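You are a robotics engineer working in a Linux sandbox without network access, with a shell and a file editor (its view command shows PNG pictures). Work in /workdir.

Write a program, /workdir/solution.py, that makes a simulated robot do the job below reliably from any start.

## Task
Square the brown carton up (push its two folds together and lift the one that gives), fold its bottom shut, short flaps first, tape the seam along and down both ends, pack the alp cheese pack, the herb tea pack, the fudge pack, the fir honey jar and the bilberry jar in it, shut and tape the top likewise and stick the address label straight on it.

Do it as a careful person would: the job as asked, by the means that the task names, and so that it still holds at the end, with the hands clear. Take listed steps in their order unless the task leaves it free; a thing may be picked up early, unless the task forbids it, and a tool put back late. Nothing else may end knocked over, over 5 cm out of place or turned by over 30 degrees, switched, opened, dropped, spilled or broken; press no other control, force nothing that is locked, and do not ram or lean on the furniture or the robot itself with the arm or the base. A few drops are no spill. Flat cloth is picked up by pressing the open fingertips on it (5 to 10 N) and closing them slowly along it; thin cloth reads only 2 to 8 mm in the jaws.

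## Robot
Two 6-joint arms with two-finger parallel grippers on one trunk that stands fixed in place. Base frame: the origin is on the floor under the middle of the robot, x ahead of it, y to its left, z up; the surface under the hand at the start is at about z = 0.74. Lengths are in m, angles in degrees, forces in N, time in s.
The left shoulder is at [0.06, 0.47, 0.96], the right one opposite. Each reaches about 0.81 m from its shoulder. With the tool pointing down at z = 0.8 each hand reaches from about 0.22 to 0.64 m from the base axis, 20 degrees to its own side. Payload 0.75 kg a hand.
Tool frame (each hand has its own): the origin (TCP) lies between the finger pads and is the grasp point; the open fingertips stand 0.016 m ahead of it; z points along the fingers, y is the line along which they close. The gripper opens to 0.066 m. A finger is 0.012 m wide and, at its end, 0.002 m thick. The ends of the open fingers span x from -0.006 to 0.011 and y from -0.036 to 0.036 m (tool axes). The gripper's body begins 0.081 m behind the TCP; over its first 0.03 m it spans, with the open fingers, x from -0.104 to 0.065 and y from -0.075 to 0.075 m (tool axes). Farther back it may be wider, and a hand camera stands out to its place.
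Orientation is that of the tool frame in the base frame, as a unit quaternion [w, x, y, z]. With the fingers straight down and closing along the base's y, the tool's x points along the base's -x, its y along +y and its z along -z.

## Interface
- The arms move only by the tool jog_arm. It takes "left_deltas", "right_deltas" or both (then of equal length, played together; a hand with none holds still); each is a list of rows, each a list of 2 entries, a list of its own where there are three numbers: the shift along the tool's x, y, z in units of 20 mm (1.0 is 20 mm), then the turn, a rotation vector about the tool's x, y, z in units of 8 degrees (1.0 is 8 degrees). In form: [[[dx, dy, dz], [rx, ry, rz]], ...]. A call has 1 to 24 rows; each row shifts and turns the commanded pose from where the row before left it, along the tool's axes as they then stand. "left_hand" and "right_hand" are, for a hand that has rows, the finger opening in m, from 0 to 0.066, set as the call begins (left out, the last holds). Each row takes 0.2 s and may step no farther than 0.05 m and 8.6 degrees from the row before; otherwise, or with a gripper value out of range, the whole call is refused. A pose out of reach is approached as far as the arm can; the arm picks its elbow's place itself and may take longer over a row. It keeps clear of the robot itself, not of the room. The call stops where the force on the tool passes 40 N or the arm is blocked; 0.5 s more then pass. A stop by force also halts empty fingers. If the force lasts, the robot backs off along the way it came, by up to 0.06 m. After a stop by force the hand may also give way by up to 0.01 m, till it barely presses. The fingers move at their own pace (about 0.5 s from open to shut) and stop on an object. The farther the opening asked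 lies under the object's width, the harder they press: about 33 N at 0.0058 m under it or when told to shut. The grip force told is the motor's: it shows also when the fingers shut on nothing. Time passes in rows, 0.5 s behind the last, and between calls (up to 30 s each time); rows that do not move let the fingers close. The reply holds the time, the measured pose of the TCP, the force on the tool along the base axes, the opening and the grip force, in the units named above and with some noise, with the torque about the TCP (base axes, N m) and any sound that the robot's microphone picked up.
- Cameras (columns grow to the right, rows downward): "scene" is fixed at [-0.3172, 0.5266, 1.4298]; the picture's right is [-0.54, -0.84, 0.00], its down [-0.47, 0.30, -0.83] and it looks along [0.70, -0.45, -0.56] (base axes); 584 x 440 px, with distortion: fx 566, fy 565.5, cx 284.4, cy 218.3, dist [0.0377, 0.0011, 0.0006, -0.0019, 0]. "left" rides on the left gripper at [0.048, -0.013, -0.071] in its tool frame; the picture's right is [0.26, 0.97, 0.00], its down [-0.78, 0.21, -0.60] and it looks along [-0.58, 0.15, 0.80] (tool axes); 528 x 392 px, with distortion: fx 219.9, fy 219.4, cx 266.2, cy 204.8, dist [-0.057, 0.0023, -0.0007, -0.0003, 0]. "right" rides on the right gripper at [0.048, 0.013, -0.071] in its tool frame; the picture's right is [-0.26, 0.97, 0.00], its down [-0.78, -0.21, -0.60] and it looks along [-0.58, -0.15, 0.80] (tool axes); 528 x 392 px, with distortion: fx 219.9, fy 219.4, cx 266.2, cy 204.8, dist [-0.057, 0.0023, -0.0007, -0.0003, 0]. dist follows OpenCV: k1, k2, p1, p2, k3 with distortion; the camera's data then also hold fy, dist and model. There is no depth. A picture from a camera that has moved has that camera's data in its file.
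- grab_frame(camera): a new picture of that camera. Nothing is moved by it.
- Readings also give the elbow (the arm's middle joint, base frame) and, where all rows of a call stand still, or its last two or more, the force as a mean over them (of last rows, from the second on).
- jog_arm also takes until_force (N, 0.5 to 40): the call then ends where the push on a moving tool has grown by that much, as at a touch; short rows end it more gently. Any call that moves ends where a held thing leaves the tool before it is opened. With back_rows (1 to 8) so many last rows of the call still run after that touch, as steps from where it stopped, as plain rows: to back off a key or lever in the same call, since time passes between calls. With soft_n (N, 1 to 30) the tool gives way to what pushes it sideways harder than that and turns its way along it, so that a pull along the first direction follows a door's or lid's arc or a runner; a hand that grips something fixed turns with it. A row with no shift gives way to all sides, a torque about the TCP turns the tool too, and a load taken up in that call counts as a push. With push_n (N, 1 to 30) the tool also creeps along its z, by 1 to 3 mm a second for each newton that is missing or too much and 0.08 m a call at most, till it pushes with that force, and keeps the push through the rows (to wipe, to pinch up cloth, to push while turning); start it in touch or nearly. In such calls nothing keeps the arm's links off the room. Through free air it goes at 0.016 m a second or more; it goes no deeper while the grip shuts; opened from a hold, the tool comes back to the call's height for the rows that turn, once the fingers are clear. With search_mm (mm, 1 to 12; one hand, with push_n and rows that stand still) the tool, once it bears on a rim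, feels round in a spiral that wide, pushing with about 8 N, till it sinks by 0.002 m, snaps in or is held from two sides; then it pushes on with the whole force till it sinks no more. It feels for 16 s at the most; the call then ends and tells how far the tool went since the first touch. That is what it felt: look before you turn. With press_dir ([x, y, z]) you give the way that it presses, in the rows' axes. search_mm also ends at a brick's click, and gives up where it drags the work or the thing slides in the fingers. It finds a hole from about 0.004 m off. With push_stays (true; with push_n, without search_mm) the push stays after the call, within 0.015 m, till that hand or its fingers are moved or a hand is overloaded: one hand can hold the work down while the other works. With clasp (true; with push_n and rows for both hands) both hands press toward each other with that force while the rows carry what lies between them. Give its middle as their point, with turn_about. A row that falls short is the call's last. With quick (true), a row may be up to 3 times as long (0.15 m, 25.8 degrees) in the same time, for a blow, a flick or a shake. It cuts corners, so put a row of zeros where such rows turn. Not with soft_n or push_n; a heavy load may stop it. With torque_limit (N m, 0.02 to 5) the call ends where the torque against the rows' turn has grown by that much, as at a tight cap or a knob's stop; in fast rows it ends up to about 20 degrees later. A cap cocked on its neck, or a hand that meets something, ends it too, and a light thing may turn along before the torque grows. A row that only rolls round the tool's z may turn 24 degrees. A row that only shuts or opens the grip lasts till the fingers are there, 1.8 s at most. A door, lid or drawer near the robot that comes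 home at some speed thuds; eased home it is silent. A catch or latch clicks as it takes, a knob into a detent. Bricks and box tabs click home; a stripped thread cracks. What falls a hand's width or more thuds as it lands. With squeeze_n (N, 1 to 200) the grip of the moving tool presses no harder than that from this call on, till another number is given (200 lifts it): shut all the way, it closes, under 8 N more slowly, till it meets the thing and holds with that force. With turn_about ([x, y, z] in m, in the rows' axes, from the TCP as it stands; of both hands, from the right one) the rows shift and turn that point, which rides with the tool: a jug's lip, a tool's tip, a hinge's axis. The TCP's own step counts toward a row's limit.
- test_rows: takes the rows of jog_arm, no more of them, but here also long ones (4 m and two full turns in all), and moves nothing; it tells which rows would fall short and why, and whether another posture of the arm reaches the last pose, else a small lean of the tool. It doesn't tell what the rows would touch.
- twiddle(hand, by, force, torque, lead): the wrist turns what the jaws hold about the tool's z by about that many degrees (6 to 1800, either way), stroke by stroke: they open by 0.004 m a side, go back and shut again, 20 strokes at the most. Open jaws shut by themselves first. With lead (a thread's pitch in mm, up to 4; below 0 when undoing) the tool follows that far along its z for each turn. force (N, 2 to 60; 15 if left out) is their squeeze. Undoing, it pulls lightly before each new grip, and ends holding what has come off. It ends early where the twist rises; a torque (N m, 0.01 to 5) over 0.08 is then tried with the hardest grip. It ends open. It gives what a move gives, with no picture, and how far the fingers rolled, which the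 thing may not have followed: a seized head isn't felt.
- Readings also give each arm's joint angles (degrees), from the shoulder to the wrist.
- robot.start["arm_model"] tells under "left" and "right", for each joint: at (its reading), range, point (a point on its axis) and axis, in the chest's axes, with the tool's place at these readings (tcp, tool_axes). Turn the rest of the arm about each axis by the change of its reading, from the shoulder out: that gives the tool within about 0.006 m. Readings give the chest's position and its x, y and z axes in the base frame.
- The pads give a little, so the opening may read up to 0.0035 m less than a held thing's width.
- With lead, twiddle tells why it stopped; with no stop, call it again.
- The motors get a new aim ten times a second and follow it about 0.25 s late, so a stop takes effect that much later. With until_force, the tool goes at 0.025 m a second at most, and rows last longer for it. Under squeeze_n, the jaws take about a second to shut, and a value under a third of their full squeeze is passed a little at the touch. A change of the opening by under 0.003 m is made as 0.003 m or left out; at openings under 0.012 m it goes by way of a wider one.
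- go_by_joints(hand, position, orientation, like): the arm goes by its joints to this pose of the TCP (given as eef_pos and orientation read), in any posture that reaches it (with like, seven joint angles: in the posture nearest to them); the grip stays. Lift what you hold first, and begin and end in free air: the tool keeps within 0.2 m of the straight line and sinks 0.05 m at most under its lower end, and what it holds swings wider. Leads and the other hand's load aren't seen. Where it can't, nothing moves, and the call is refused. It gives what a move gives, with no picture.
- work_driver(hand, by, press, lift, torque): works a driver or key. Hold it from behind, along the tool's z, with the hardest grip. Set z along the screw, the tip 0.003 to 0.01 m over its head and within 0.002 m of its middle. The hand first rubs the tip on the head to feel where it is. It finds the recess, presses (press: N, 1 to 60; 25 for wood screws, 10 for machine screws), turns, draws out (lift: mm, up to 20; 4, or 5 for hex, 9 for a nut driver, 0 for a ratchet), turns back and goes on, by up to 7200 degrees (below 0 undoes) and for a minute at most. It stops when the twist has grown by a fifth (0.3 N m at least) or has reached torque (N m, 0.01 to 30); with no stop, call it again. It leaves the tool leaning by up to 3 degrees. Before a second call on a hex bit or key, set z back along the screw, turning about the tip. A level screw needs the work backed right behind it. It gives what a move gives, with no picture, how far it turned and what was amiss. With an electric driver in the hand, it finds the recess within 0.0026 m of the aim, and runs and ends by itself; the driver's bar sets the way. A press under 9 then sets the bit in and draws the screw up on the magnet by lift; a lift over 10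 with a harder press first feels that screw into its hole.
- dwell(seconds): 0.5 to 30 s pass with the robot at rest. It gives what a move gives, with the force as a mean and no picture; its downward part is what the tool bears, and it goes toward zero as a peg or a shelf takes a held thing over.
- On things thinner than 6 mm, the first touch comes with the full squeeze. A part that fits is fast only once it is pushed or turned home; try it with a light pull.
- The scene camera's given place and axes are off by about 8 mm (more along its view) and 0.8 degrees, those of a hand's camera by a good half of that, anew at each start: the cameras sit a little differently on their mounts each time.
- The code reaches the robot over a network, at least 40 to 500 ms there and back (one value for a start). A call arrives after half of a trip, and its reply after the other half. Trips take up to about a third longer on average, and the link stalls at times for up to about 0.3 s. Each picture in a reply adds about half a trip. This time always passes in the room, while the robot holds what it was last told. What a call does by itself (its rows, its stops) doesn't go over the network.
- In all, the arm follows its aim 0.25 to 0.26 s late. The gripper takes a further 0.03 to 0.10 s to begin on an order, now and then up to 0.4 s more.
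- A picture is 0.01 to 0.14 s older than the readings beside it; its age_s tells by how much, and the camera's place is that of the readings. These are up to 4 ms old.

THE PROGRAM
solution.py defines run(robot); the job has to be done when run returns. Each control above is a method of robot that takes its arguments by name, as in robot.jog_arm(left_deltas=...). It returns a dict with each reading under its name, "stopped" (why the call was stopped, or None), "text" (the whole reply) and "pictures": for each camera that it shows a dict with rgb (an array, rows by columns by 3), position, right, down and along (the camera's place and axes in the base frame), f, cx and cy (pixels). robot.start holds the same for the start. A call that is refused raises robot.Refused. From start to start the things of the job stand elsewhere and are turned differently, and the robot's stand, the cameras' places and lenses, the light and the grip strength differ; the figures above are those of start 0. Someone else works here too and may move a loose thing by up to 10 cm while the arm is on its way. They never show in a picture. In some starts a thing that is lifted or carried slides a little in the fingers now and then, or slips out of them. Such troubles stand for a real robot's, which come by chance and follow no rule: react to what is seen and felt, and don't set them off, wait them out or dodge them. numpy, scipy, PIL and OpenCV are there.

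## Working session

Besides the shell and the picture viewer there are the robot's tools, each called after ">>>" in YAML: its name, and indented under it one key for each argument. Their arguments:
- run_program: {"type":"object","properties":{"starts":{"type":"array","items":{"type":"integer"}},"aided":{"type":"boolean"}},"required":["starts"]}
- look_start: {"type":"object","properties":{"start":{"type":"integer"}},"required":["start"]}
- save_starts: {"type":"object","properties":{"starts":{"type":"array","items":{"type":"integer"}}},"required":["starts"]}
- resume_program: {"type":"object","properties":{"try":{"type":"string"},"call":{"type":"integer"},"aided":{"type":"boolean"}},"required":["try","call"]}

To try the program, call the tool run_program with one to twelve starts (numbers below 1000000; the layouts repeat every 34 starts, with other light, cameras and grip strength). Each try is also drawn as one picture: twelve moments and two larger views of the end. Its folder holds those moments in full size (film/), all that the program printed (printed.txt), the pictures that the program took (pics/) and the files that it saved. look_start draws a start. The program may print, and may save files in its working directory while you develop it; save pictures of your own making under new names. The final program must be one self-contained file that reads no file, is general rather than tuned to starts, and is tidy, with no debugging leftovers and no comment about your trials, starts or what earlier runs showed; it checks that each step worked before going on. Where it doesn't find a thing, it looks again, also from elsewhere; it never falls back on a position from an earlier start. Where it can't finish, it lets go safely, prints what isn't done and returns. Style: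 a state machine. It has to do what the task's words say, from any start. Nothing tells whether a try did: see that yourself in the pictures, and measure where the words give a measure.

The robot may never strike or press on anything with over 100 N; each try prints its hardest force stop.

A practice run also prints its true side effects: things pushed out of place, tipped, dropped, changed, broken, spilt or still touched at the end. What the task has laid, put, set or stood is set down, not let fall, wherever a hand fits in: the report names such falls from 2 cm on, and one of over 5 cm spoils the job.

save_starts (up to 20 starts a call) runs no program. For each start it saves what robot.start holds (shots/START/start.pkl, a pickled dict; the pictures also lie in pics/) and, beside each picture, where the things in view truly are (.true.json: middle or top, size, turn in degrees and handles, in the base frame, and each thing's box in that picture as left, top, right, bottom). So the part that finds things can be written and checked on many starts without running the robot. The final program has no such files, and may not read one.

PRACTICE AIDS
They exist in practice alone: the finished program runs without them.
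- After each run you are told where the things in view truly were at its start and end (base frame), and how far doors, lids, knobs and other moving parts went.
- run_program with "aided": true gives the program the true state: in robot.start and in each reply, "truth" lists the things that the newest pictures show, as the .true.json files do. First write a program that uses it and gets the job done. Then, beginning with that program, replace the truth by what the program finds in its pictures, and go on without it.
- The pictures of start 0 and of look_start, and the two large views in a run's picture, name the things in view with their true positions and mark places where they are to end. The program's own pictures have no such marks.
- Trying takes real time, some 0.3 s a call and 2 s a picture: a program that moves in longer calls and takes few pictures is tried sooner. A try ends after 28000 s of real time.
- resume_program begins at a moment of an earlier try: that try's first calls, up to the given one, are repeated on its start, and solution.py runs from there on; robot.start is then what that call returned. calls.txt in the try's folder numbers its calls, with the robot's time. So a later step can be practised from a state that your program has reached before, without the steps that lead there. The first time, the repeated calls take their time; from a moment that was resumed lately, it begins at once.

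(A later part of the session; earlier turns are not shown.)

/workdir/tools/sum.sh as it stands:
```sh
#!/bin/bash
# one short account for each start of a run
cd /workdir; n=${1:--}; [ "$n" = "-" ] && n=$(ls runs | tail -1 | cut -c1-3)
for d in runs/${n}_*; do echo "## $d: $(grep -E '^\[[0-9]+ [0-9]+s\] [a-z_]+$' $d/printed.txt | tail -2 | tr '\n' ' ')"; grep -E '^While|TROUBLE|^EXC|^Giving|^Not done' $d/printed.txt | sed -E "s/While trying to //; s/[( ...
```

>>> run_program:
  starts: [0,3,8,14,19,20]
  aided: true

```text
start 0: the program ran to its end; ended at 223 s after 128 calls; force stops 0; side effects: none; picture: runs/070_start0/film.png
truly, at the start (base frame, m): brown carton middle [0.387, -0.003, 0.742], turned -63.0 degrees; alp cheese pack middle [0.303, 0.24, 0.761], turned -24.0 degrees; brown carton inside top [0.342, -0.026, 0.828], turned -63.0 degrees; herb tea pack middle [0.356, 0.435, 0.762], turned -78.0 degrees; fudge pack middle [0.427, 0.233, 0.756], turned 44.0 degrees; fir honey jar middle [0.523, 0.209, 0.764], turned 104.0 degrees; bilberry jar middle [0.3, 0.335, 0.764], turned -164.0 degrees; address label middle [0.483, -0.588, 0.815], turned -68.0 degrees; brown carton left bottom flap middle [0.286, -0.016, 0.749], turned to 0.0 degrees (shut 90.0, open 0.0); brown carton front bottom flap middle [0.299, -0.049, 0.742], turned to 0.0 degrees (shut 90.0, open 0.0); brown carton left wall middle [0.37, 0.028, 0.749], turned to 2.0 degrees (shut 90.0, open 0.0); brown carton back bottom flap middle [0.376, -0.2, 0.752], turned to 0.0 degrees (shut 90.0, open 0.0); brown carton back wall middle [0.464, -0.154, 0.752], turned to 178.0 degrees (shut 90.0, open 0.0); brown carton left top flap middle [0.455, 0.071, 0.749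], turned to 0.0 degrees (shut 90.0, open 0.0); brown carton front top flap middle [0.474, 0.042, 0.742], turned to 0.0 degrees (shut 90.0, open 0.0); brown carton back top flap middle [0.552, -0.109, 0.752], turned to 0.0 degrees (shut 90.0, open 0.0)
truly, at the end (base frame, m): brown carton middle [0.479, 0.087, 0.769], turned -85.0 degrees; alp cheese pack middle [0.303, 0.24, 0.761], turned -24.0 degrees; brown carton inside top [0.431, 0.064, 0.854], turned -85.0 degrees; herb tea pack middle [0.356, 0.435, 0.762], turned -78.0 degrees; fudge pack middle [0.427, 0.233, 0.756], turned 44.0 degrees; fir honey jar middle [0.524, 0.209, 0.765], turned 104.0 degrees; bilberry jar middle [0.3, 0.335, 0.764], turned -164.0 degrees; address label middle [0.483, -0.588, 0.815], turned -68.0 degrees; red tape gun middle [0.489, -0.379, 0.769], turned -7.0 degrees; brown carton left bottom flap middle [0.381, 0.113, 0.818], turned to -0.8 degrees (shut 90.0, open 0.0); label feeder middle [0.507, -0.578, 0.777], turned -68.0 degrees; brown carton left wall middle [0.476, 0.121, 0.818], turned to 25.1 degrees (shut 90.0, open 0.0); brown carton back bottom flap middle [0.394, -0.087, 0.808], turned to 0.1 degrees (shut 90.0, open 0.0); brown carton right bottom flap middle [0.4, -0.12, 0.759], turned to 0.2 degrees (shut 90.0, open 0.0); brown carton front bottom flap middle [0.38, 0.079, 0.769], turned to 0.4 degrees (shut 90.0, open 0.0); brown carton left top flap middle [0.571, 0.128, 0.818], turned to 0.2 degrees (shut 90.0, open 0.0)
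truly, parts that move: brown carton left bottom flap turns from 90 (shut) to 0 (open) degrees: 0 at the start, -0.8 to 0 on the way, -0.8 at the end; brown carton front bottom flap turns from 90 (shut) to 0 (open) degrees: 0 at the start, 0 to 0.4 on the way, 0.4 at the end; brown carton left wall turns from 90 (shut) to 0 (open) degrees: 2 at the start, 2 to 88.7 on the way, 25.1 at the end; brown carton back bottom flap turns from 90 (shut) to 0 (open) degrees: 0 at the start, 0 to 0.1 on the way, 0.1 at the end; brown carton back wall turns from 90 (shut) to 0 (open) degrees: 178 at the start, 91.3 to 178 on the way, 154.9 at the end; brown carton left top flap turns from 90 (shut) to 0 (open) degrees: 0 at the start, 0 to 0.2 on the way, 0.2 at the end; brown carton front top flap turns from 90 (shut) to 0 (open) degrees: 0 at the start, 0 to 0.7 on the way, 0.7 at the end; brown carton back top flap turns from 90 (shut) to 0 (open) degrees: 0 at the start, 0 to 0.2 on the way, 0.2 at the end

start 3: the program ran to its end; ended at 282 s after 164 calls; force stops 0; side effects: none; picture: runs/070_start3/film.png
truly, at the start (base frame, m): brown carton middle [0.468, -0.015, 0.742], turned -90.0 degrees; alp cheese pack middle [0.333, 0.167, 0.761], turned 174.0 degrees; brown carton inside top [0.418, -0.015, 0.828], turned -90.0 degrees; herb tea pack middle [0.388, 0.36, 0.762], turned 97.0 degrees; fudge pack middle [0.648, 0.151, 0.756], turned 177.0 degrees; fir honey jar middle [0.596, 0.253, 0.764], turned 78.0 degrees; bilberry jar middle [0.526, 0.28, 0.764], turned 0.0 degrees; address label middle [0.443, -0.55, 0.815], turned -90.0 degrees; brown carton left bottom flap middle [0.373, 0.02, 0.749], turned to 0.0 degrees (shut 90.0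, open 0.0); brown carton left wall middle [0.468, 0.02, 0.749], turned to 2.0 degrees (shut 90.0, open 0.0); brown carton front bottom flap middle [0.369, -0.015, 0.742], turned to 0.0 degrees (shut 90.0, open 0.0); brown carton back bottom flap middle [0.369, -0.185, 0.752], turned to 0.0 degrees (shut 90.0, open 0.0); brown carton left top flap middle [0.563, 0.02, 0.749], turned to 0.0 degrees (shut 90.0, open 0.0); brown carton right bottom flap middle [0.373, -0.22, 0.745], turned to -0.0 degrees (shut 90.0, open 0.0); brown carton front top flap middle [0.567, -0.015, 0.742], turned to 0.0 degrees (shut 90.0, open 0.0); brown carton back wall middle [0.468, -0.185, 0.752], turned to 178.0 degrees (shut 90.0, open 0.0)
truly, at the end (base frame, m): brown carton middle [0.468, -0.015, 0.742], turned -90.0 degrees; alp cheese pack middle [0.333, 0.167, 0.761], turned 174.0 degrees; brown carton inside top [0.418, -0.015, 0.828], turned -90.0 degrees; herb tea pack middle [0.388, 0.36, 0.762], turned 97.0 degrees; fudge pack middle [0.648, 0.151, 0.756], turned 177.0 degrees; fir honey jar middle [0.596, 0.253, 0.764], turned 78.0 degrees; bilberry jar middle [0.526, 0.28, 0.764], turned 0.0 degrees; address label middle [0.443, -0.55, 0.815], turned -90.0 degrees; red tape gun middle [0.482, -0.393, 0.769], turned 5.0 degrees; label feeder middle [0.469, -0.55, 0.777], turned -90.0 degrees; brown carton right bottom flap middle [0.373, -0.22, 0.745], turned to -0.0 degrees (shut 90.0, open 0.0); brown carton back bottom flap middle [0.369, -0.185, 0.752], turned to 0.0 degrees (shut 90.0, open 0.0); brown carton back wall middle [0.468, -0.185, 0.752], turned to 178.0 degrees (shut 90.0, open 0.0); brown carton right top flap middle [0.563, -0.22, 0.745], turned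 to -0.0 degrees (shut 90.0, open 0.0); brown carton back top flap middle [0.567, -0.185, 0.752], turned to 0.0 degrees (shut 90.0, open 0.0)
truly, parts that move: brown carton left bottom flap turns from 90 (shut) to 0 (open) degrees: 0 at the start, 0 to 0 on the way, 0 at the end; brown carton left wall turns from 90 (shut) to 0 (open) degrees: 2 at the start, 2 to 2 on the way, 2 at the end; brown carton front bottom flap turns from 90 (shut) to 0 (open) degrees: 0 at the start, 0 to 0 on the way, 0 at the end; brown carton back bottom flap turns from 90 (shut) to 0 (open) degrees: 0 at the start, 0 to 0 on the way, 0 at the end; brown carton left top flap turns from 90 (shut) to 0 (open) degrees: 0 at the start, 0 to 0 on the way, 0 at the end; brown carton right bottom flap turns from 90 (shut) to 0 (open) degrees: -0 at the start, -0 to -0 on the way, -0 at the end; brown carton front top flap turns from 90 (shut) to 0 (open) degrees: 0 at the start, 0 to 0 on the way, 0 at the end; brown carton back wall turns from 90 (shut) to 0 (open) degrees: 178 at the start, 178 to 178 on the way, 178 at the end

start 8: the program ran to its end; ended at 929 s after 613 calls; force stops 0; side effects: none; picture: runs/070_start8/film.png
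truly, at the start (base frame, m): brown carton middle [0.307, -0.055, 0.742], turned -59.0 degrees; alp cheese pack middle [0.343, 0.34, 0.761], turned 3.0 degrees; brown carton inside top [0.265, -0.081, 0.828], turned -59.0 degrees; herb tea pack middle [0.582, 0.154, 0.762], turned -50.0 degrees; fudge pack middle [0.334, 0.189, 0.756], turned 69.0 degrees; fir honey jar middle [0.227, 0.194, 0.764], turned -135.0 degrees; bilberry jar middle [0.426, 0.223, 0.764], turned -172.0 degrees; address label middle [0.289, -0.568, 0.815], turned -72.0 degrees; brown carton back wall middle [0.395, -0.201, 0.752], turned to 178.0 degrees (shut 90.0, open 0.0); brown carton back top flap middle [0.479, -0.15, 0.752], turned to 0.0 degrees (shut 90.0, open 0.0); brown carton back bottom flap middle [0.31, -0.252, 0.752], turned to 0.0 degrees (shut 90.0, open 0.0); red tape gun middle [0.469, -0.379, 0.769], turned 10.0 degrees; brown carton left top flap middle [0.371, 0.024, 0.749], turned to 0.0 degrees (shut 90.0, open 0.0); brown carton front top flap middle [0.392, -0.004, 0.742], turned to 0.0 degrees (shut 90.0, open 0.0); brown carton left wall middle [0.289, -0.025, 0.749], turned to 2.0 degrees (shut 90.0, open 0.0); brown carton front bottom flap middle [0.222, -0.106, 0.742], turned to 0.0 degrees (shut 90.0, open 0.0)
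truly, at the end (base frame, m): brown carton middle [0.333, -0.133, 0.881], turned -20.0 degrees; alp cheese pack middle [0.343, 0.34, 0.761], turned 3.0 degrees; brown carton inside top [0.363, -0.051, 0.931], turned -20.0 degrees; herb tea pack middle [0.582, 0.154, 0.762], turned -50.0 degrees; fudge pack middle [0.334, 0.189, 0.756], turned 69.0 degrees; fir honey jar middle [0.227, 0.194, 0.764], turned -135.0 degrees; bilberry jar middle [0.426, 0.223, 0.764], turned -172.0 degrees; address label middle [0.289, -0.568, 0.815], turned -72.0 degrees; label feeder middle [0.314, -0.56, 0.777], turned -72.0 degrees; brown carton front bottom flap middle [0.348, -0.092, 0.937], turned to 90.2 degrees (shut 90.0, open 0.0); brown carton right bottom flap middle [0.436, -0.078, 0.933], turned to 90.0 degrees (shut 90.0, open 0.0); red tape gun middle [0.534, -0.437, 0.769], turned -10.0 degrees; brown carton front top flap middle [0.333, -0.133, 0.783], turned to 0.2 degrees (shut 90.0, open 0.0); brown carton right wall middle [0.477, -0.093, 0.881], turned to 90.3 degrees (shut 90.0, open 0.0); brown carton left bottom flap middle [0.289, -0.024, 0.933], turned to 90.0 degrees (shut 90.0, open 0.0); brown carton back bottom flap middle [0.377, -0.01, 0.937], turned to 90.3 degrees (shut 90.0, open 0.0)
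truly, parts that move: brown carton back wall turns from 90 (shut) to 0 (open) degrees: 178 at the start, 45 to 178 on the way, 89.7 at the end; brown carton back top flap turns from 90 (shut) to 0 (open) degrees: 0 at the start, -0.4 to 3.2 on the way, 1.8 at the end; brown carton back bottom flap turns from 90 (shut) to 0 (open) degrees: 0 at the start, -2.6 to 90.3 on the way, 90.3 at the end; brown carton left top flap turns from 90 (shut) to 0 (open) degrees: 0 at the start, 0 to 0 on the way, 0 at the end; brown carton front top flap turns from 90 (shut) to 0 (open) degrees: 0 at the start, -1 to 2.8 on the way, 0.2 at the end; brown carton left wall turns from 90 (shut) to 0 (open) degrees: 2 at the start, 2 to 135 on the way, 90.3 at the end; brown carton front bottom flap turns from 90 (shut) to 0 (open) degrees: 0 at the start, 0 to 90.3 on the way, 90.2 at the end; brown carton left bottom flap turns from 90 (shut) to 0 (open) degrees: 0 at the start, 0 to 148 on the way, 90 at the end

start 14: the program ran to its end; ended at 774 s after 437 calls; force stops 5, the hardest at 53 N; side effects: w carton front bottom is still touched; w tape gun is still touched; picture: runs/070_start14/film.png
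truly, at the start (base frame, m): brown carton middle [0.418, 0.185, 0.742], turned -90.0 degrees; alp cheese pack middle [0.325, 0.599, 0.761], turned 145.0 degrees; brown carton inside top [0.368, 0.185, 0.828], turned -90.0 degrees; herb tea pack middle [0.349, 0.374, 0.762], turned -170.0 degrees; fudge pack middle [0.542, 0.551, 0.756], turned 47.0 degrees; fir honey jar middle [0.304, 0.496, 0.764], turned -117.0 degrees; bilberry jar middle [0.449, 0.589, 0.764], turned -148.0 degrees; address label middle [0.393, -0.35, 0.815], turned -90.0 degrees; brown carton back bottom flap middle [0.319, 0.015, 0.752], turned to 0.0 degrees (shut 90.0, open 0.0); brown carton back wall middle [0.418, 0.015, 0.752], turned to 178.0 degrees (shut 90.0, open 0.0); brown carton back top flap middle [0.517, 0.015, 0.752], turned to 0.0 degrees (shut 90.0, open 0.0); red tape gun middle [0.432, -0.193, 0.769], turned 5.0 degrees; brown carton front bottom flap middle [0.319, 0.185, 0.742], turned to 0.0 degrees (shut 90.0, open 0.0); brown carton left bottom flap middle [0.323, 0.22, 0.749], turned to 0.0 degrees (shut 90.0, open 0.0); brown carton left wall middle [0.418, 0.22, 0.749], turned to 2.0 degrees (shut 90.0, open 0.0); brown carton front top flap middle [0.517, 0.185, 0.742], turned to 0.0 degrees (shut 90.0, open 0.0)
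truly, at the end (base frame, m): brown carton middle [0.334, -0.261, 0.798], turned -50.0 degrees; alp cheese pack middle [0.325, 0.599, 0.761], turned 145.0 degrees; herb tea pack middle [0.349, 0.374, 0.762], turned -170.0 degrees; fudge pack middle [0.542, 0.551, 0.756], turned 47.0 degrees; fir honey jar middle [0.304, 0.496, 0.764], turned -117.0 degrees; bilberry jar middle [0.449, 0.589, 0.764], turned -148.0 degrees; address label middle [0.392, -0.354, 0.815], turned -88.0 degrees; red tape gun middle [0.276, -0.415, 0.974], turned -180.0 degrees; brown carton right wall middle [0.376, -0.312, 0.931], turned to 90.1 degrees (shut 90.0, open 0.0); brown carton right bottom flap middle [0.31, -0.318, 0.911], turned to 86.4 degrees (shut 90.0, open 0.0); brown carton back bottom flap middle [0.223, -0.265, 0.925], turned to 42.2 degrees (shut 90.0, open 0.0); brown carton right top flap middle [0.449, -0.251, 0.931], turned to 1.4 degrees (shut 90.0, open 0.0); brown carton back wall middle [0.281, -0.198, 0.951], turned to 89.9 degrees (shut 90.0, open 0.0); brown carton front bottom flap middle [0.256, -0.321, 0.804], turned to 9.8 degrees (shut 90.0, open 0.0); label feeder middle [0.418, -0.353, 0.777], turned -88.0 degrees; brown carton back top flap middle [0.358, -0.135, 0.95], turned to 0.9 degrees (shut 90.0, open 0.0)
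truly, parts that move: brown carton back bottom flap turns from 90 (shut) to 0 (open) degrees: 0 at the start, -2.6 to 90.4 on the way, 42.2 at the end; brown carton back wall turns from 90 (shut) to 0 (open) degrees: 178 at the start, 45 to 178 on the way, 89.9 at the end; brown carton back top flap turns from 90 (shut) to 0 (open) degrees: 0 at the start, -1 to 6.5 on the way, 0.9 at the end; brown carton front bottom flap turns from 90 (shut) to 0 (open) degrees: 0 at the start, -0.3 to 38.4 on the way, 9.8 at the end; brown carton left bottom flap turns from 90 (shut) to 0 (open) degrees: 0 at the start, 0 to 146.7 on the way, 88 at the end; brown carton left wall turns from 90 (shut) to 0 (open) degrees: 2 at the start, 2 to 92 on the way, 87.7 at the end; brown carton front top flap turns from 90 (shut) to 0 (open) degrees: 0 at the start, 0 to 13 on the way, 4.1 at the end; brown carton left top flap turns from 90 (shut) to 0 (open) degrees: 0 at the start, 0 to 2.2 on the way, 1.2 at the end

start 19: the program ran to its end; ended at 382 s after 252 calls; force stops 0; side effects: w tape gun is still touched; picture: runs/070_start19/film.png
truly, at the start (base frame, m): brown carton middle [0.454, 0.193, 0.742], turned -85.0 degrees; alp cheese pack middle [0.413, 0.384, 0.761], turned 50.0 degrees; brown carton inside top [0.404, 0.189, 0.828], turned -85.0 degrees; herb tea pack middle [0.594, 0.365, 0.762], turned -34.0 degrees; fudge pack middle [0.616, 0.505, 0.756], turned 20.0 degrees; fir honey jar middle [0.458, 0.491, 0.764], turned 47.0 degrees; bilberry jar middle [0.714, 0.472, 0.764], turned -84.0 degrees; address label middle [0.527, -0.366, 0.815], turned -110.0 degrees; brown carton back bottom flap middle [0.37, 0.015, 0.752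], turned to 0.0 degrees (shut 90.0, open 0.0); brown carton front bottom flap middle [0.355, 0.185, 0.742], turned to 0.0 degrees (shut 90.0, open 0.0); brown carton back wall middle [0.468, 0.023, 0.752], turned to 178.0 degrees (shut 90.0, open 0.0); brown carton left bottom flap middle [0.356, 0.22, 0.749], turned to 0.0 degrees (shut 90.0, open 0.0); brown carton left wall middle [0.451, 0.228, 0.749], turned to 2.0 degrees (shut 90.0, open 0.0); brown carton back top flap middle [0.567, 0.032, 0.752], turned to 0.0 degrees (shut 90.0, open 0.0); brown carton front top flap middle [0.552, 0.201, 0.742], turned to 0.0 degrees (shut 90.0, open 0.0); brown carton left top flap middle [0.546, 0.236, 0.749], turned to 0.0 degrees (shut 90.0, open 0.0)
truly, at the end (base frame, m): brown carton middle [0.387, -0.087, 0.881], turned -17.0 degrees; alp cheese pack middle [0.413, 0.384, 0.761], turned 50.0 degrees; brown carton inside top [0.412, -0.004, 0.931], turned -17.0 degrees; herb tea pack middle [0.594, 0.365, 0.762], turned -34.0 degrees; fudge pack middle [0.616, 0.505, 0.756], turned 20.0 degrees; fir honey jar middle [0.458, 0.491, 0.764], turned 47.0 degrees; bilberry jar middle [0.714, 0.472, 0.764], turned -84.0 degrees; address label middle [0.527, -0.366, 0.815], turned -110.0 degrees; red tape gun middle [0.457, -0.28, 1.307], turned 68.0 degrees; brown carton back bottom flap middle [0.434, 0.046, 0.965], turned to 49.1 degrees (shut 90.0, open 0.0); brown carton left bottom flap middle [0.34, 0.017, 0.934], turned to 88.9 degrees (shut 90.0, open 0.0); brown carton front bottom flap middle [0.397, -0.055, 0.965], turned to 49.7 degrees (shut 90.0, open 0.0); brown carton left wall middle [0.299, 0.031, 0.881], turned to 87.7 degrees (shut 90.0, open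 0.0)
truly, parts that move: brown carton back bottom flap turns from 90 (shut) to 0 (open) degrees: 0 at the start, -2.5 to 90.3 on the way, 49.1 at the end; brown carton front bottom flap turns from 90 (shut) to 0 (open) degrees: 0 at the start, -0.8 to 90.3 on the way, 49.7 at the end; brown carton back wall turns from 90 (shut) to 0 (open) degrees: 178 at the start, 45 to 178 on the way, 92.3 at the end; brown carton left bottom flap turns from 90 (shut) to 0 (open) degrees: 0 at the start, 0 to 152.4 on the way, 88.9 at the end; brown carton left wall turns from 90 (shut) to 0 (open) degrees: 2 at the start, 2 to 135 on the way, 87.7 at the end; brown carton back top flap turns from 90 (shut) to 0 (open) degrees: 0 at the start, 0 to 1.7 on the way, 1.6 at the end; brown carton front top flap turns from 90 (shut) to 0 (open) degrees: 0 at the start, 0 to 3.4 on the way, 0.9 at the end; brown carton left top flap turns from 90 (shut) to 0 (open) degrees: 0 at the start, 0 to 0 on the way, 0 at the end

start 20: the program ran to its end; ended at 407 s after 226 calls; force stops 0; side effects: none; picture: runs/070_start20/film.png
truly, at the start (base frame, m): brown carton middle [0.466, 0.204, 0.742], turned -101.0 degrees; alp cheese pack middle [0.271, 0.341, 0.761], turned -90.0 degrees; brown carton inside top [0.417, 0.213, 0.828], turned -101.0 degrees; herb tea pack middle [0.403, 0.4, 0.762], turned -87.0 degrees; fudge pack middle [0.39, 0.507, 0.756], turned -147.0 degrees; fir honey jar middle [0.272, 0.543, 0.764], turned 2.0 degrees; bilberry jar middle [0.531, 0.507, 0.764], turned 172.0 degrees; address label middle [0.416, -0.368, 0.815], turned -81.0 degrees; brown carton back bottom flap middle [0.338, 0.055, 0.752], turned to 0.0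 degrees (shut 90.0, open 0.0); brown carton back wall middle [0.435, 0.037, 0.752], turned to 178.0 degrees (shut 90.0, open 0.0); red tape gun middle [0.406, -0.166, 0.769], turned 7.0 degrees; brown carton back top flap middle [0.532, 0.019, 0.752], turned to 0.0 degrees (shut 90.0, open 0.0); brown carton front bottom flap middle [0.369, 0.222, 0.742], turned to 0.0 degrees (shut 90.0, open 0.0); brown carton left bottom flap middle [0.379, 0.256, 0.749], turned to 0.0 degrees (shut 90.0, open 0.0); brown carton left wall middle [0.473, 0.238, 0.749], turned to 2.0 degrees (shut 90.0, open 0.0); brown carton front top flap middle [0.563, 0.186, 0.742], turned to 0.0 degrees (shut 90.0, open 0.0)
truly, at the end (base frame, m): brown carton middle [0.379, 0.066, 0.742], turned -97.0 degrees; alp cheese pack middle [0.271, 0.341, 0.761], turned -90.0 degrees; brown carton inside top [0.33, 0.072, 0.829], turned -97.0 degrees; herb tea pack middle [0.403, 0.4, 0.762], turned -87.0 degrees; fudge pack middle [0.39, 0.507, 0.756], turned -147.0 degrees; fir honey jar middle [0.272, 0.543, 0.764], turned 2.0 degrees; bilberry jar middle [0.531, 0.507, 0.764], turned 172.0 degrees; address label middle [0.416, -0.368, 0.815], turned -81.0 degrees; label feeder middle [0.442, -0.363, 0.777], turned -81.0 degrees; red tape gun middle [0.424, -0.232, 0.769], turned 7.0 degrees; brown carton left bottom flap middle [0.291, 0.124, 0.786], turned to -0.7 degrees (shut 90.0, open 0.0); brown carton right wall middle [0.354, -0.128, 0.783], turned to 28.4 degrees (shut 90.0, open 0.0); brown carton right top flap middle [0.448, -0.14, 0.783], turned to 1.2 degrees (shut 90.0, open 0.0); brown carton back wall middle [0.36, -0.082, 0.826], turned to 151.6 degrees (shut 90.0, open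 0.0); brown carton left wall middle [0.385, 0.111, 0.786], turned to 28.4 degrees (shut 90.0, open 0.0); brown carton right bottom flap middle [0.26, -0.116, 0.783], turned to 0.6 degrees (shut 90.0, open 0.0)
truly, parts that move: brown carton back bottom flap turns from 90 (shut) to 0 (open) degrees: 0 at the start, 0 to 0.2 on the way, 0.2 at the end; brown carton back wall turns from 90 (shut) to 0 (open) degrees: 178 at the start, 96.5 to 178 on the way, 151.6 at the end; brown carton back top flap turns from 90 (shut) to 0 (open) degrees: 0 at the start, 0 to 0.3 on the way, 0.2 at the end; brown carton front bottom flap turns from 90 (shut) to 0 (open) degrees: 0 at the start, 0 to 1 on the way, 1 at the end; brown carton left bottom flap turns from 90 (shut) to 0 (open) degrees: 0 at the start, -0.7 to 0.1 on the way, -0.7 at the end; brown carton left wall turns from 90 (shut) to 0 (open) degrees: 2 at the start, 2 to 83.5 on the way, 28.4 at the end; brown carton front top flap turns from 90 (shut) to 0 (open) degrees: 0 at the start, 0 to 0.7 on the way, 0.7 at the end; brown carton left top flap turns from 90 (shut) to 0 (open) degrees: 0 at the start, 0 to 0.4 on the way, 0.4 at the end
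```

```bash
cd /workdir; tools/sum.sh
```

```text
## runs/070_start0: [127 218s] give_up [128 223s] end 
square the carton up: the carton was not found. [99 170s] TROUBLE [square 1526 find_lying 1234]
square the carton up: the carton was not found. [107 184s] TROUBLE [square 1526 find_lying 1234]
square the carton up: the carton was not found. [115 196s] TROUBLE [square 1526 find_lying 1234]
square the carton up: the carton was not found. [123 208s] TROUBLE [square 1526 find_lying 1234]
Giving up at the cartons bottom with 0 of 5 goods packed. Not done: square the carton up and all that follows it.
## runs/070_start14: [432 752s] give_up [437 774s] end 
fold the short flaps: the short flaps dont stay down. [145 263s] TROUBLE [fold_short_flaps 1802]
fold the short flaps: the short flaps dont stay down. [183 329s] TROUBLE [fold_short_flaps 1802]
place the carton for taping: the carton has been moved. [237 416s] TROUBLE [place_for_taping 2066 lead_clasped 2045 approach 1301]
tape the seam: the right arm cant follow its way. [323 556s] TROUBLE [tape 1962 round_edge 1929 roll 1919]
put the tape gun back: the arm stopped: stopped in row 15 right hand: the force on the tool passed its limit at 50 N the readings are from after the stop; the commanded pose is now the measured one. [
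put the tape gun back: the arm stopped: stopped in row 14 right hand: the force on the tool passed its limit at 53 N the readings are from after the stop; the commanded pose is now the measured one. [
put the tape gun back: the arm stopped: stopped in row 16 right hand: the force on the tool passed its limit at 53 N the readings are from after the stop; the commanded pose is now the measured one. [
put the tape gun back: the arm stopped: stopped in row 16 right hand: the force on the tool passed its limit at 52 N the readings are from after the stop; the commanded pose is now the measured one. [
## runs/070_start19: [252 382s] give_up [252 382s] end 
place the carton for taping: the carton does not show where it should be. [178 269s] TROUBLE [place_for_taping 2059 inspect 1260 find_carton 1245]
take up the tape gun: the right arm cant follow its way. [212 318s] TROUBLE [fetch_gun 1844 move 420]
tape the seam: the tape gun does not show in the hand. [224 339s] TROUBLE [tape 1941 sight_gun 1893]
tape the seam: a goal is out of reach. [230 350s] TROUBLE [tape 1940 travel 1108 travel 468]
tape the seam: a goal is out of reach. [236 359s] TROUBLE [tape 1940 travel 1108 travel 468]
tape the seam: a goal is out of reach. [244 370s] TROUBLE [tape 1940 travel 1108 travel 468]
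Giving up at the cartons bottom with 0 of 5 goods packed. Not done: tape the seam and all that follows it.
## runs/070_start20: [225 403s] give_up [226 407s] end 
square the carton up: the folds do not give. [81 153s] TROUBLE [square 1588]
square the carton up: the folds do not give. [114 204s] TROUBLE [square 1588]
square the carton up: the folds do not give. [147 254s] TROUBLE [square 1588]
square the carton up: the right arm has no way to get there. [221 392s] TROUBLE [square 1533 choose 1138 ranked 1134]
Giving up at the cartons bottom with 0 of 5 goods packed. Not done: square the carton up and all that follows it.
## runs/070_start3: [163 278s] give_up [164 282s] end 
find the things on the table: the fir honey jar was not found. [36 49s] TROUBLE [survey 1209]
find the things on the table: the fir honey jar was not found. [77 121s] TROUBLE [survey 1209]
find the things on the table: the fir honey jar was not found. [118 193s] TROUBLE [survey 1209]
find the things on the table: the alp cheese pack was not found. [159 264s] TROUBLE [survey 1209]
Giving up at the cartons bottom with 0 of 5 goods packed. Not done: find the things on the table and all that follows it.
## runs/070_start8: [611 922s] give_up [613 929s] end 
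check the tape: there is not enough tape on the far end. [282 430s] TROUBLE [check_tape 1870]
check the tape: there is not enough tape on the far end. [400 601s] TROUBLE [check_tape 1870]
check the tape: there is not enough tape on the far end. [496 748s] TROUBLE [check_tape 1870]
check the tape: there is not enough tape on the far end. [607 914s] TROUBLE [check_tape 1870]
Giving up at the cartons bottom with 0 of 5 goods packed. Not done: check the tape and all that follows it.
```

```bash
cd /workdir; ls; wc -l src/*.py; bash tools/sum.sh 070 14 200
```

```text
exp
pics
runs
shots
solution.py
src
start0
tmp
tools
   108 src/dev.py
   119 src/p0_base.py
   370 src/p1_arm.py
   328 src/p2_eye.py
   244 src/p3_things.py
   242 src/p4_cell.py
   398 src/p5_setup.py
   267 src/p6_shut.py
   281 src/p7_pack.py
   133 src/p8_label.py
    88 src/p9_job.py
   241 src/xlib.py
  2819 total
## runs/070_start0: [127 218s] give_up [128 223s] end 
square the carton up: the carton was not found. [99 170s] TROUBLE [square 1526 find_lying 1234]
square the carton up: the carton was not found. [107 184s] TROUBLE [square 1526 find_lying 1234]
square the carton up: the carton was not found. [115 196s] TROUBLE [square 1526 find_lying 1234]
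square the carton up: the carton was not found. [123 208s] TROUBLE [square 1526 find_lying 1234]
Giving up at the cartons bottom with 0 of 5 goods packed. Not done: square the carton up and all that follows it.
## runs/070_start14: [432 752s] give_up [437 774s] end 
fold the short flaps: the short flaps dont stay down. [145 263s] TROUBLE [fold_short_flaps 1802]
fold the short flaps: the short flaps dont stay down. [183 329s] TROUBLE [fold_short_flaps 1802]
place the carton for taping: the carton has been moved. [237 416s] TROUBLE [place_for_taping 2066 lead_clasped 2045 approach 1301]
tape the seam: the right arm cant follow its way. [323 556s] TROUBLE [tape 1962 round_edge 1929 roll 1919]
put the tape gun back: the arm stopped: stopped in row 15 right hand: the force on the tool passed its limit at 50 N the readings are from after the stop; the commanded pose is now the measured one. [
put the tape gun back: the arm stopped: stopped in row 14 right hand: the force on the tool passed its limit at 53 N the readings are from after the stop; the commanded pose is now the measured one. [
put the tape gun back: the arm stopped: stopped in row 16 right hand: the force on the tool passed its limit at 53 N the readings are from after the stop; the commanded pose is now the measured one. [
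put the tape gun back: the arm stopped: stopped in row 16 right hand: the force on the tool passed its limit at 52 N the readings are from after the stop; the commanded pose is now the measured one. [
Giving up at the cartons bottom with 0 of 5 goods packed. Not done: put the tape gun back and all that follows it.
## runs/070_start19: [252 382s] give_up [252 382s] end 
place the carton for taping: the carton does not show where it should be. [178 269s] TROUBLE [place_for_taping 2059 inspect 1260 find_carton 1245]
take up the tape gun: the right arm cant follow its way. [212 318s] TROUBLE [fetch_gun 1844 move 420]
tape the seam: the tape gun does not show in the hand. [224 339s] TROUBLE [tape 1941 sight_gun 1893]
tape the seam: a goal is out of reach. [230 350s] TROUBLE [tape 1940 travel 1108 travel 468]
tape the seam: a goal is out of reach. [236 359s] TROUBLE [tape 1940 travel 1108 travel 468]
tape the seam: a goal is out of reach. [244 370s] TROUBLE [tape 1940 travel 1108 travel 468]
Giving up at the cartons bottom with 0 of 5 goods packed. Not done: tape the seam and all that follows it.
## runs/070_start20: [225 403s] give_up [226 407s] end 
square the carton up: the folds do not give. [81 153s] TROUBLE [square 1588]
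square the carton up: the folds do not give. [114 204s] TROUBLE [square 1588]
square the carton up: the folds do not give. [147 254s] TROUBLE [square 1588]
square the carton up: the right arm has no way to get there. [221 392s] TROUBLE [square 1533 choose 1138 ranked 1134]
Giving up at the cartons bottom with 0 of 5 goods packed. Not done: square the carton up and all that follows it.
## runs/070_start3: [163 278s] give_up [164 282s] end 
find the things on the table: the fir honey jar was not found. [36 49s] TROUBLE [survey 1209]
find the things on the table: the fir honey jar was not found. [77 121s] TROUBLE [survey 1209]
find the things on the table: the fir honey jar was not found. [118 193s] TROUBLE [survey 1209]
find the things on the table: the alp cheese pack was not found. [159 264s] TROUBLE [survey 1209]
Giving up at the cartons bottom with 0 of 5 goods packed. Not done: find the things on the table and all that follows it.
## runs/070_start8: [611 922s] give_up [613 929s] end 
check the tape: there is not enough tape on the far end. [282 430s] TROUBLE [check_tape 1870]
check the tape: there is not enough tape on the far end. [400 601s] TROUBLE [check_tape 1870]
check the tape: there is not enough tape on the far end. [496 748s] TROUBLE [check_tape 1870]
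check the tape: there is not enough tape on the far end. [607 914s] TROUBLE [check_tape 1870]
Giving up at the cartons bottom with 0 of 5 goods packed. Not done: check the tape and all that follows it.
```

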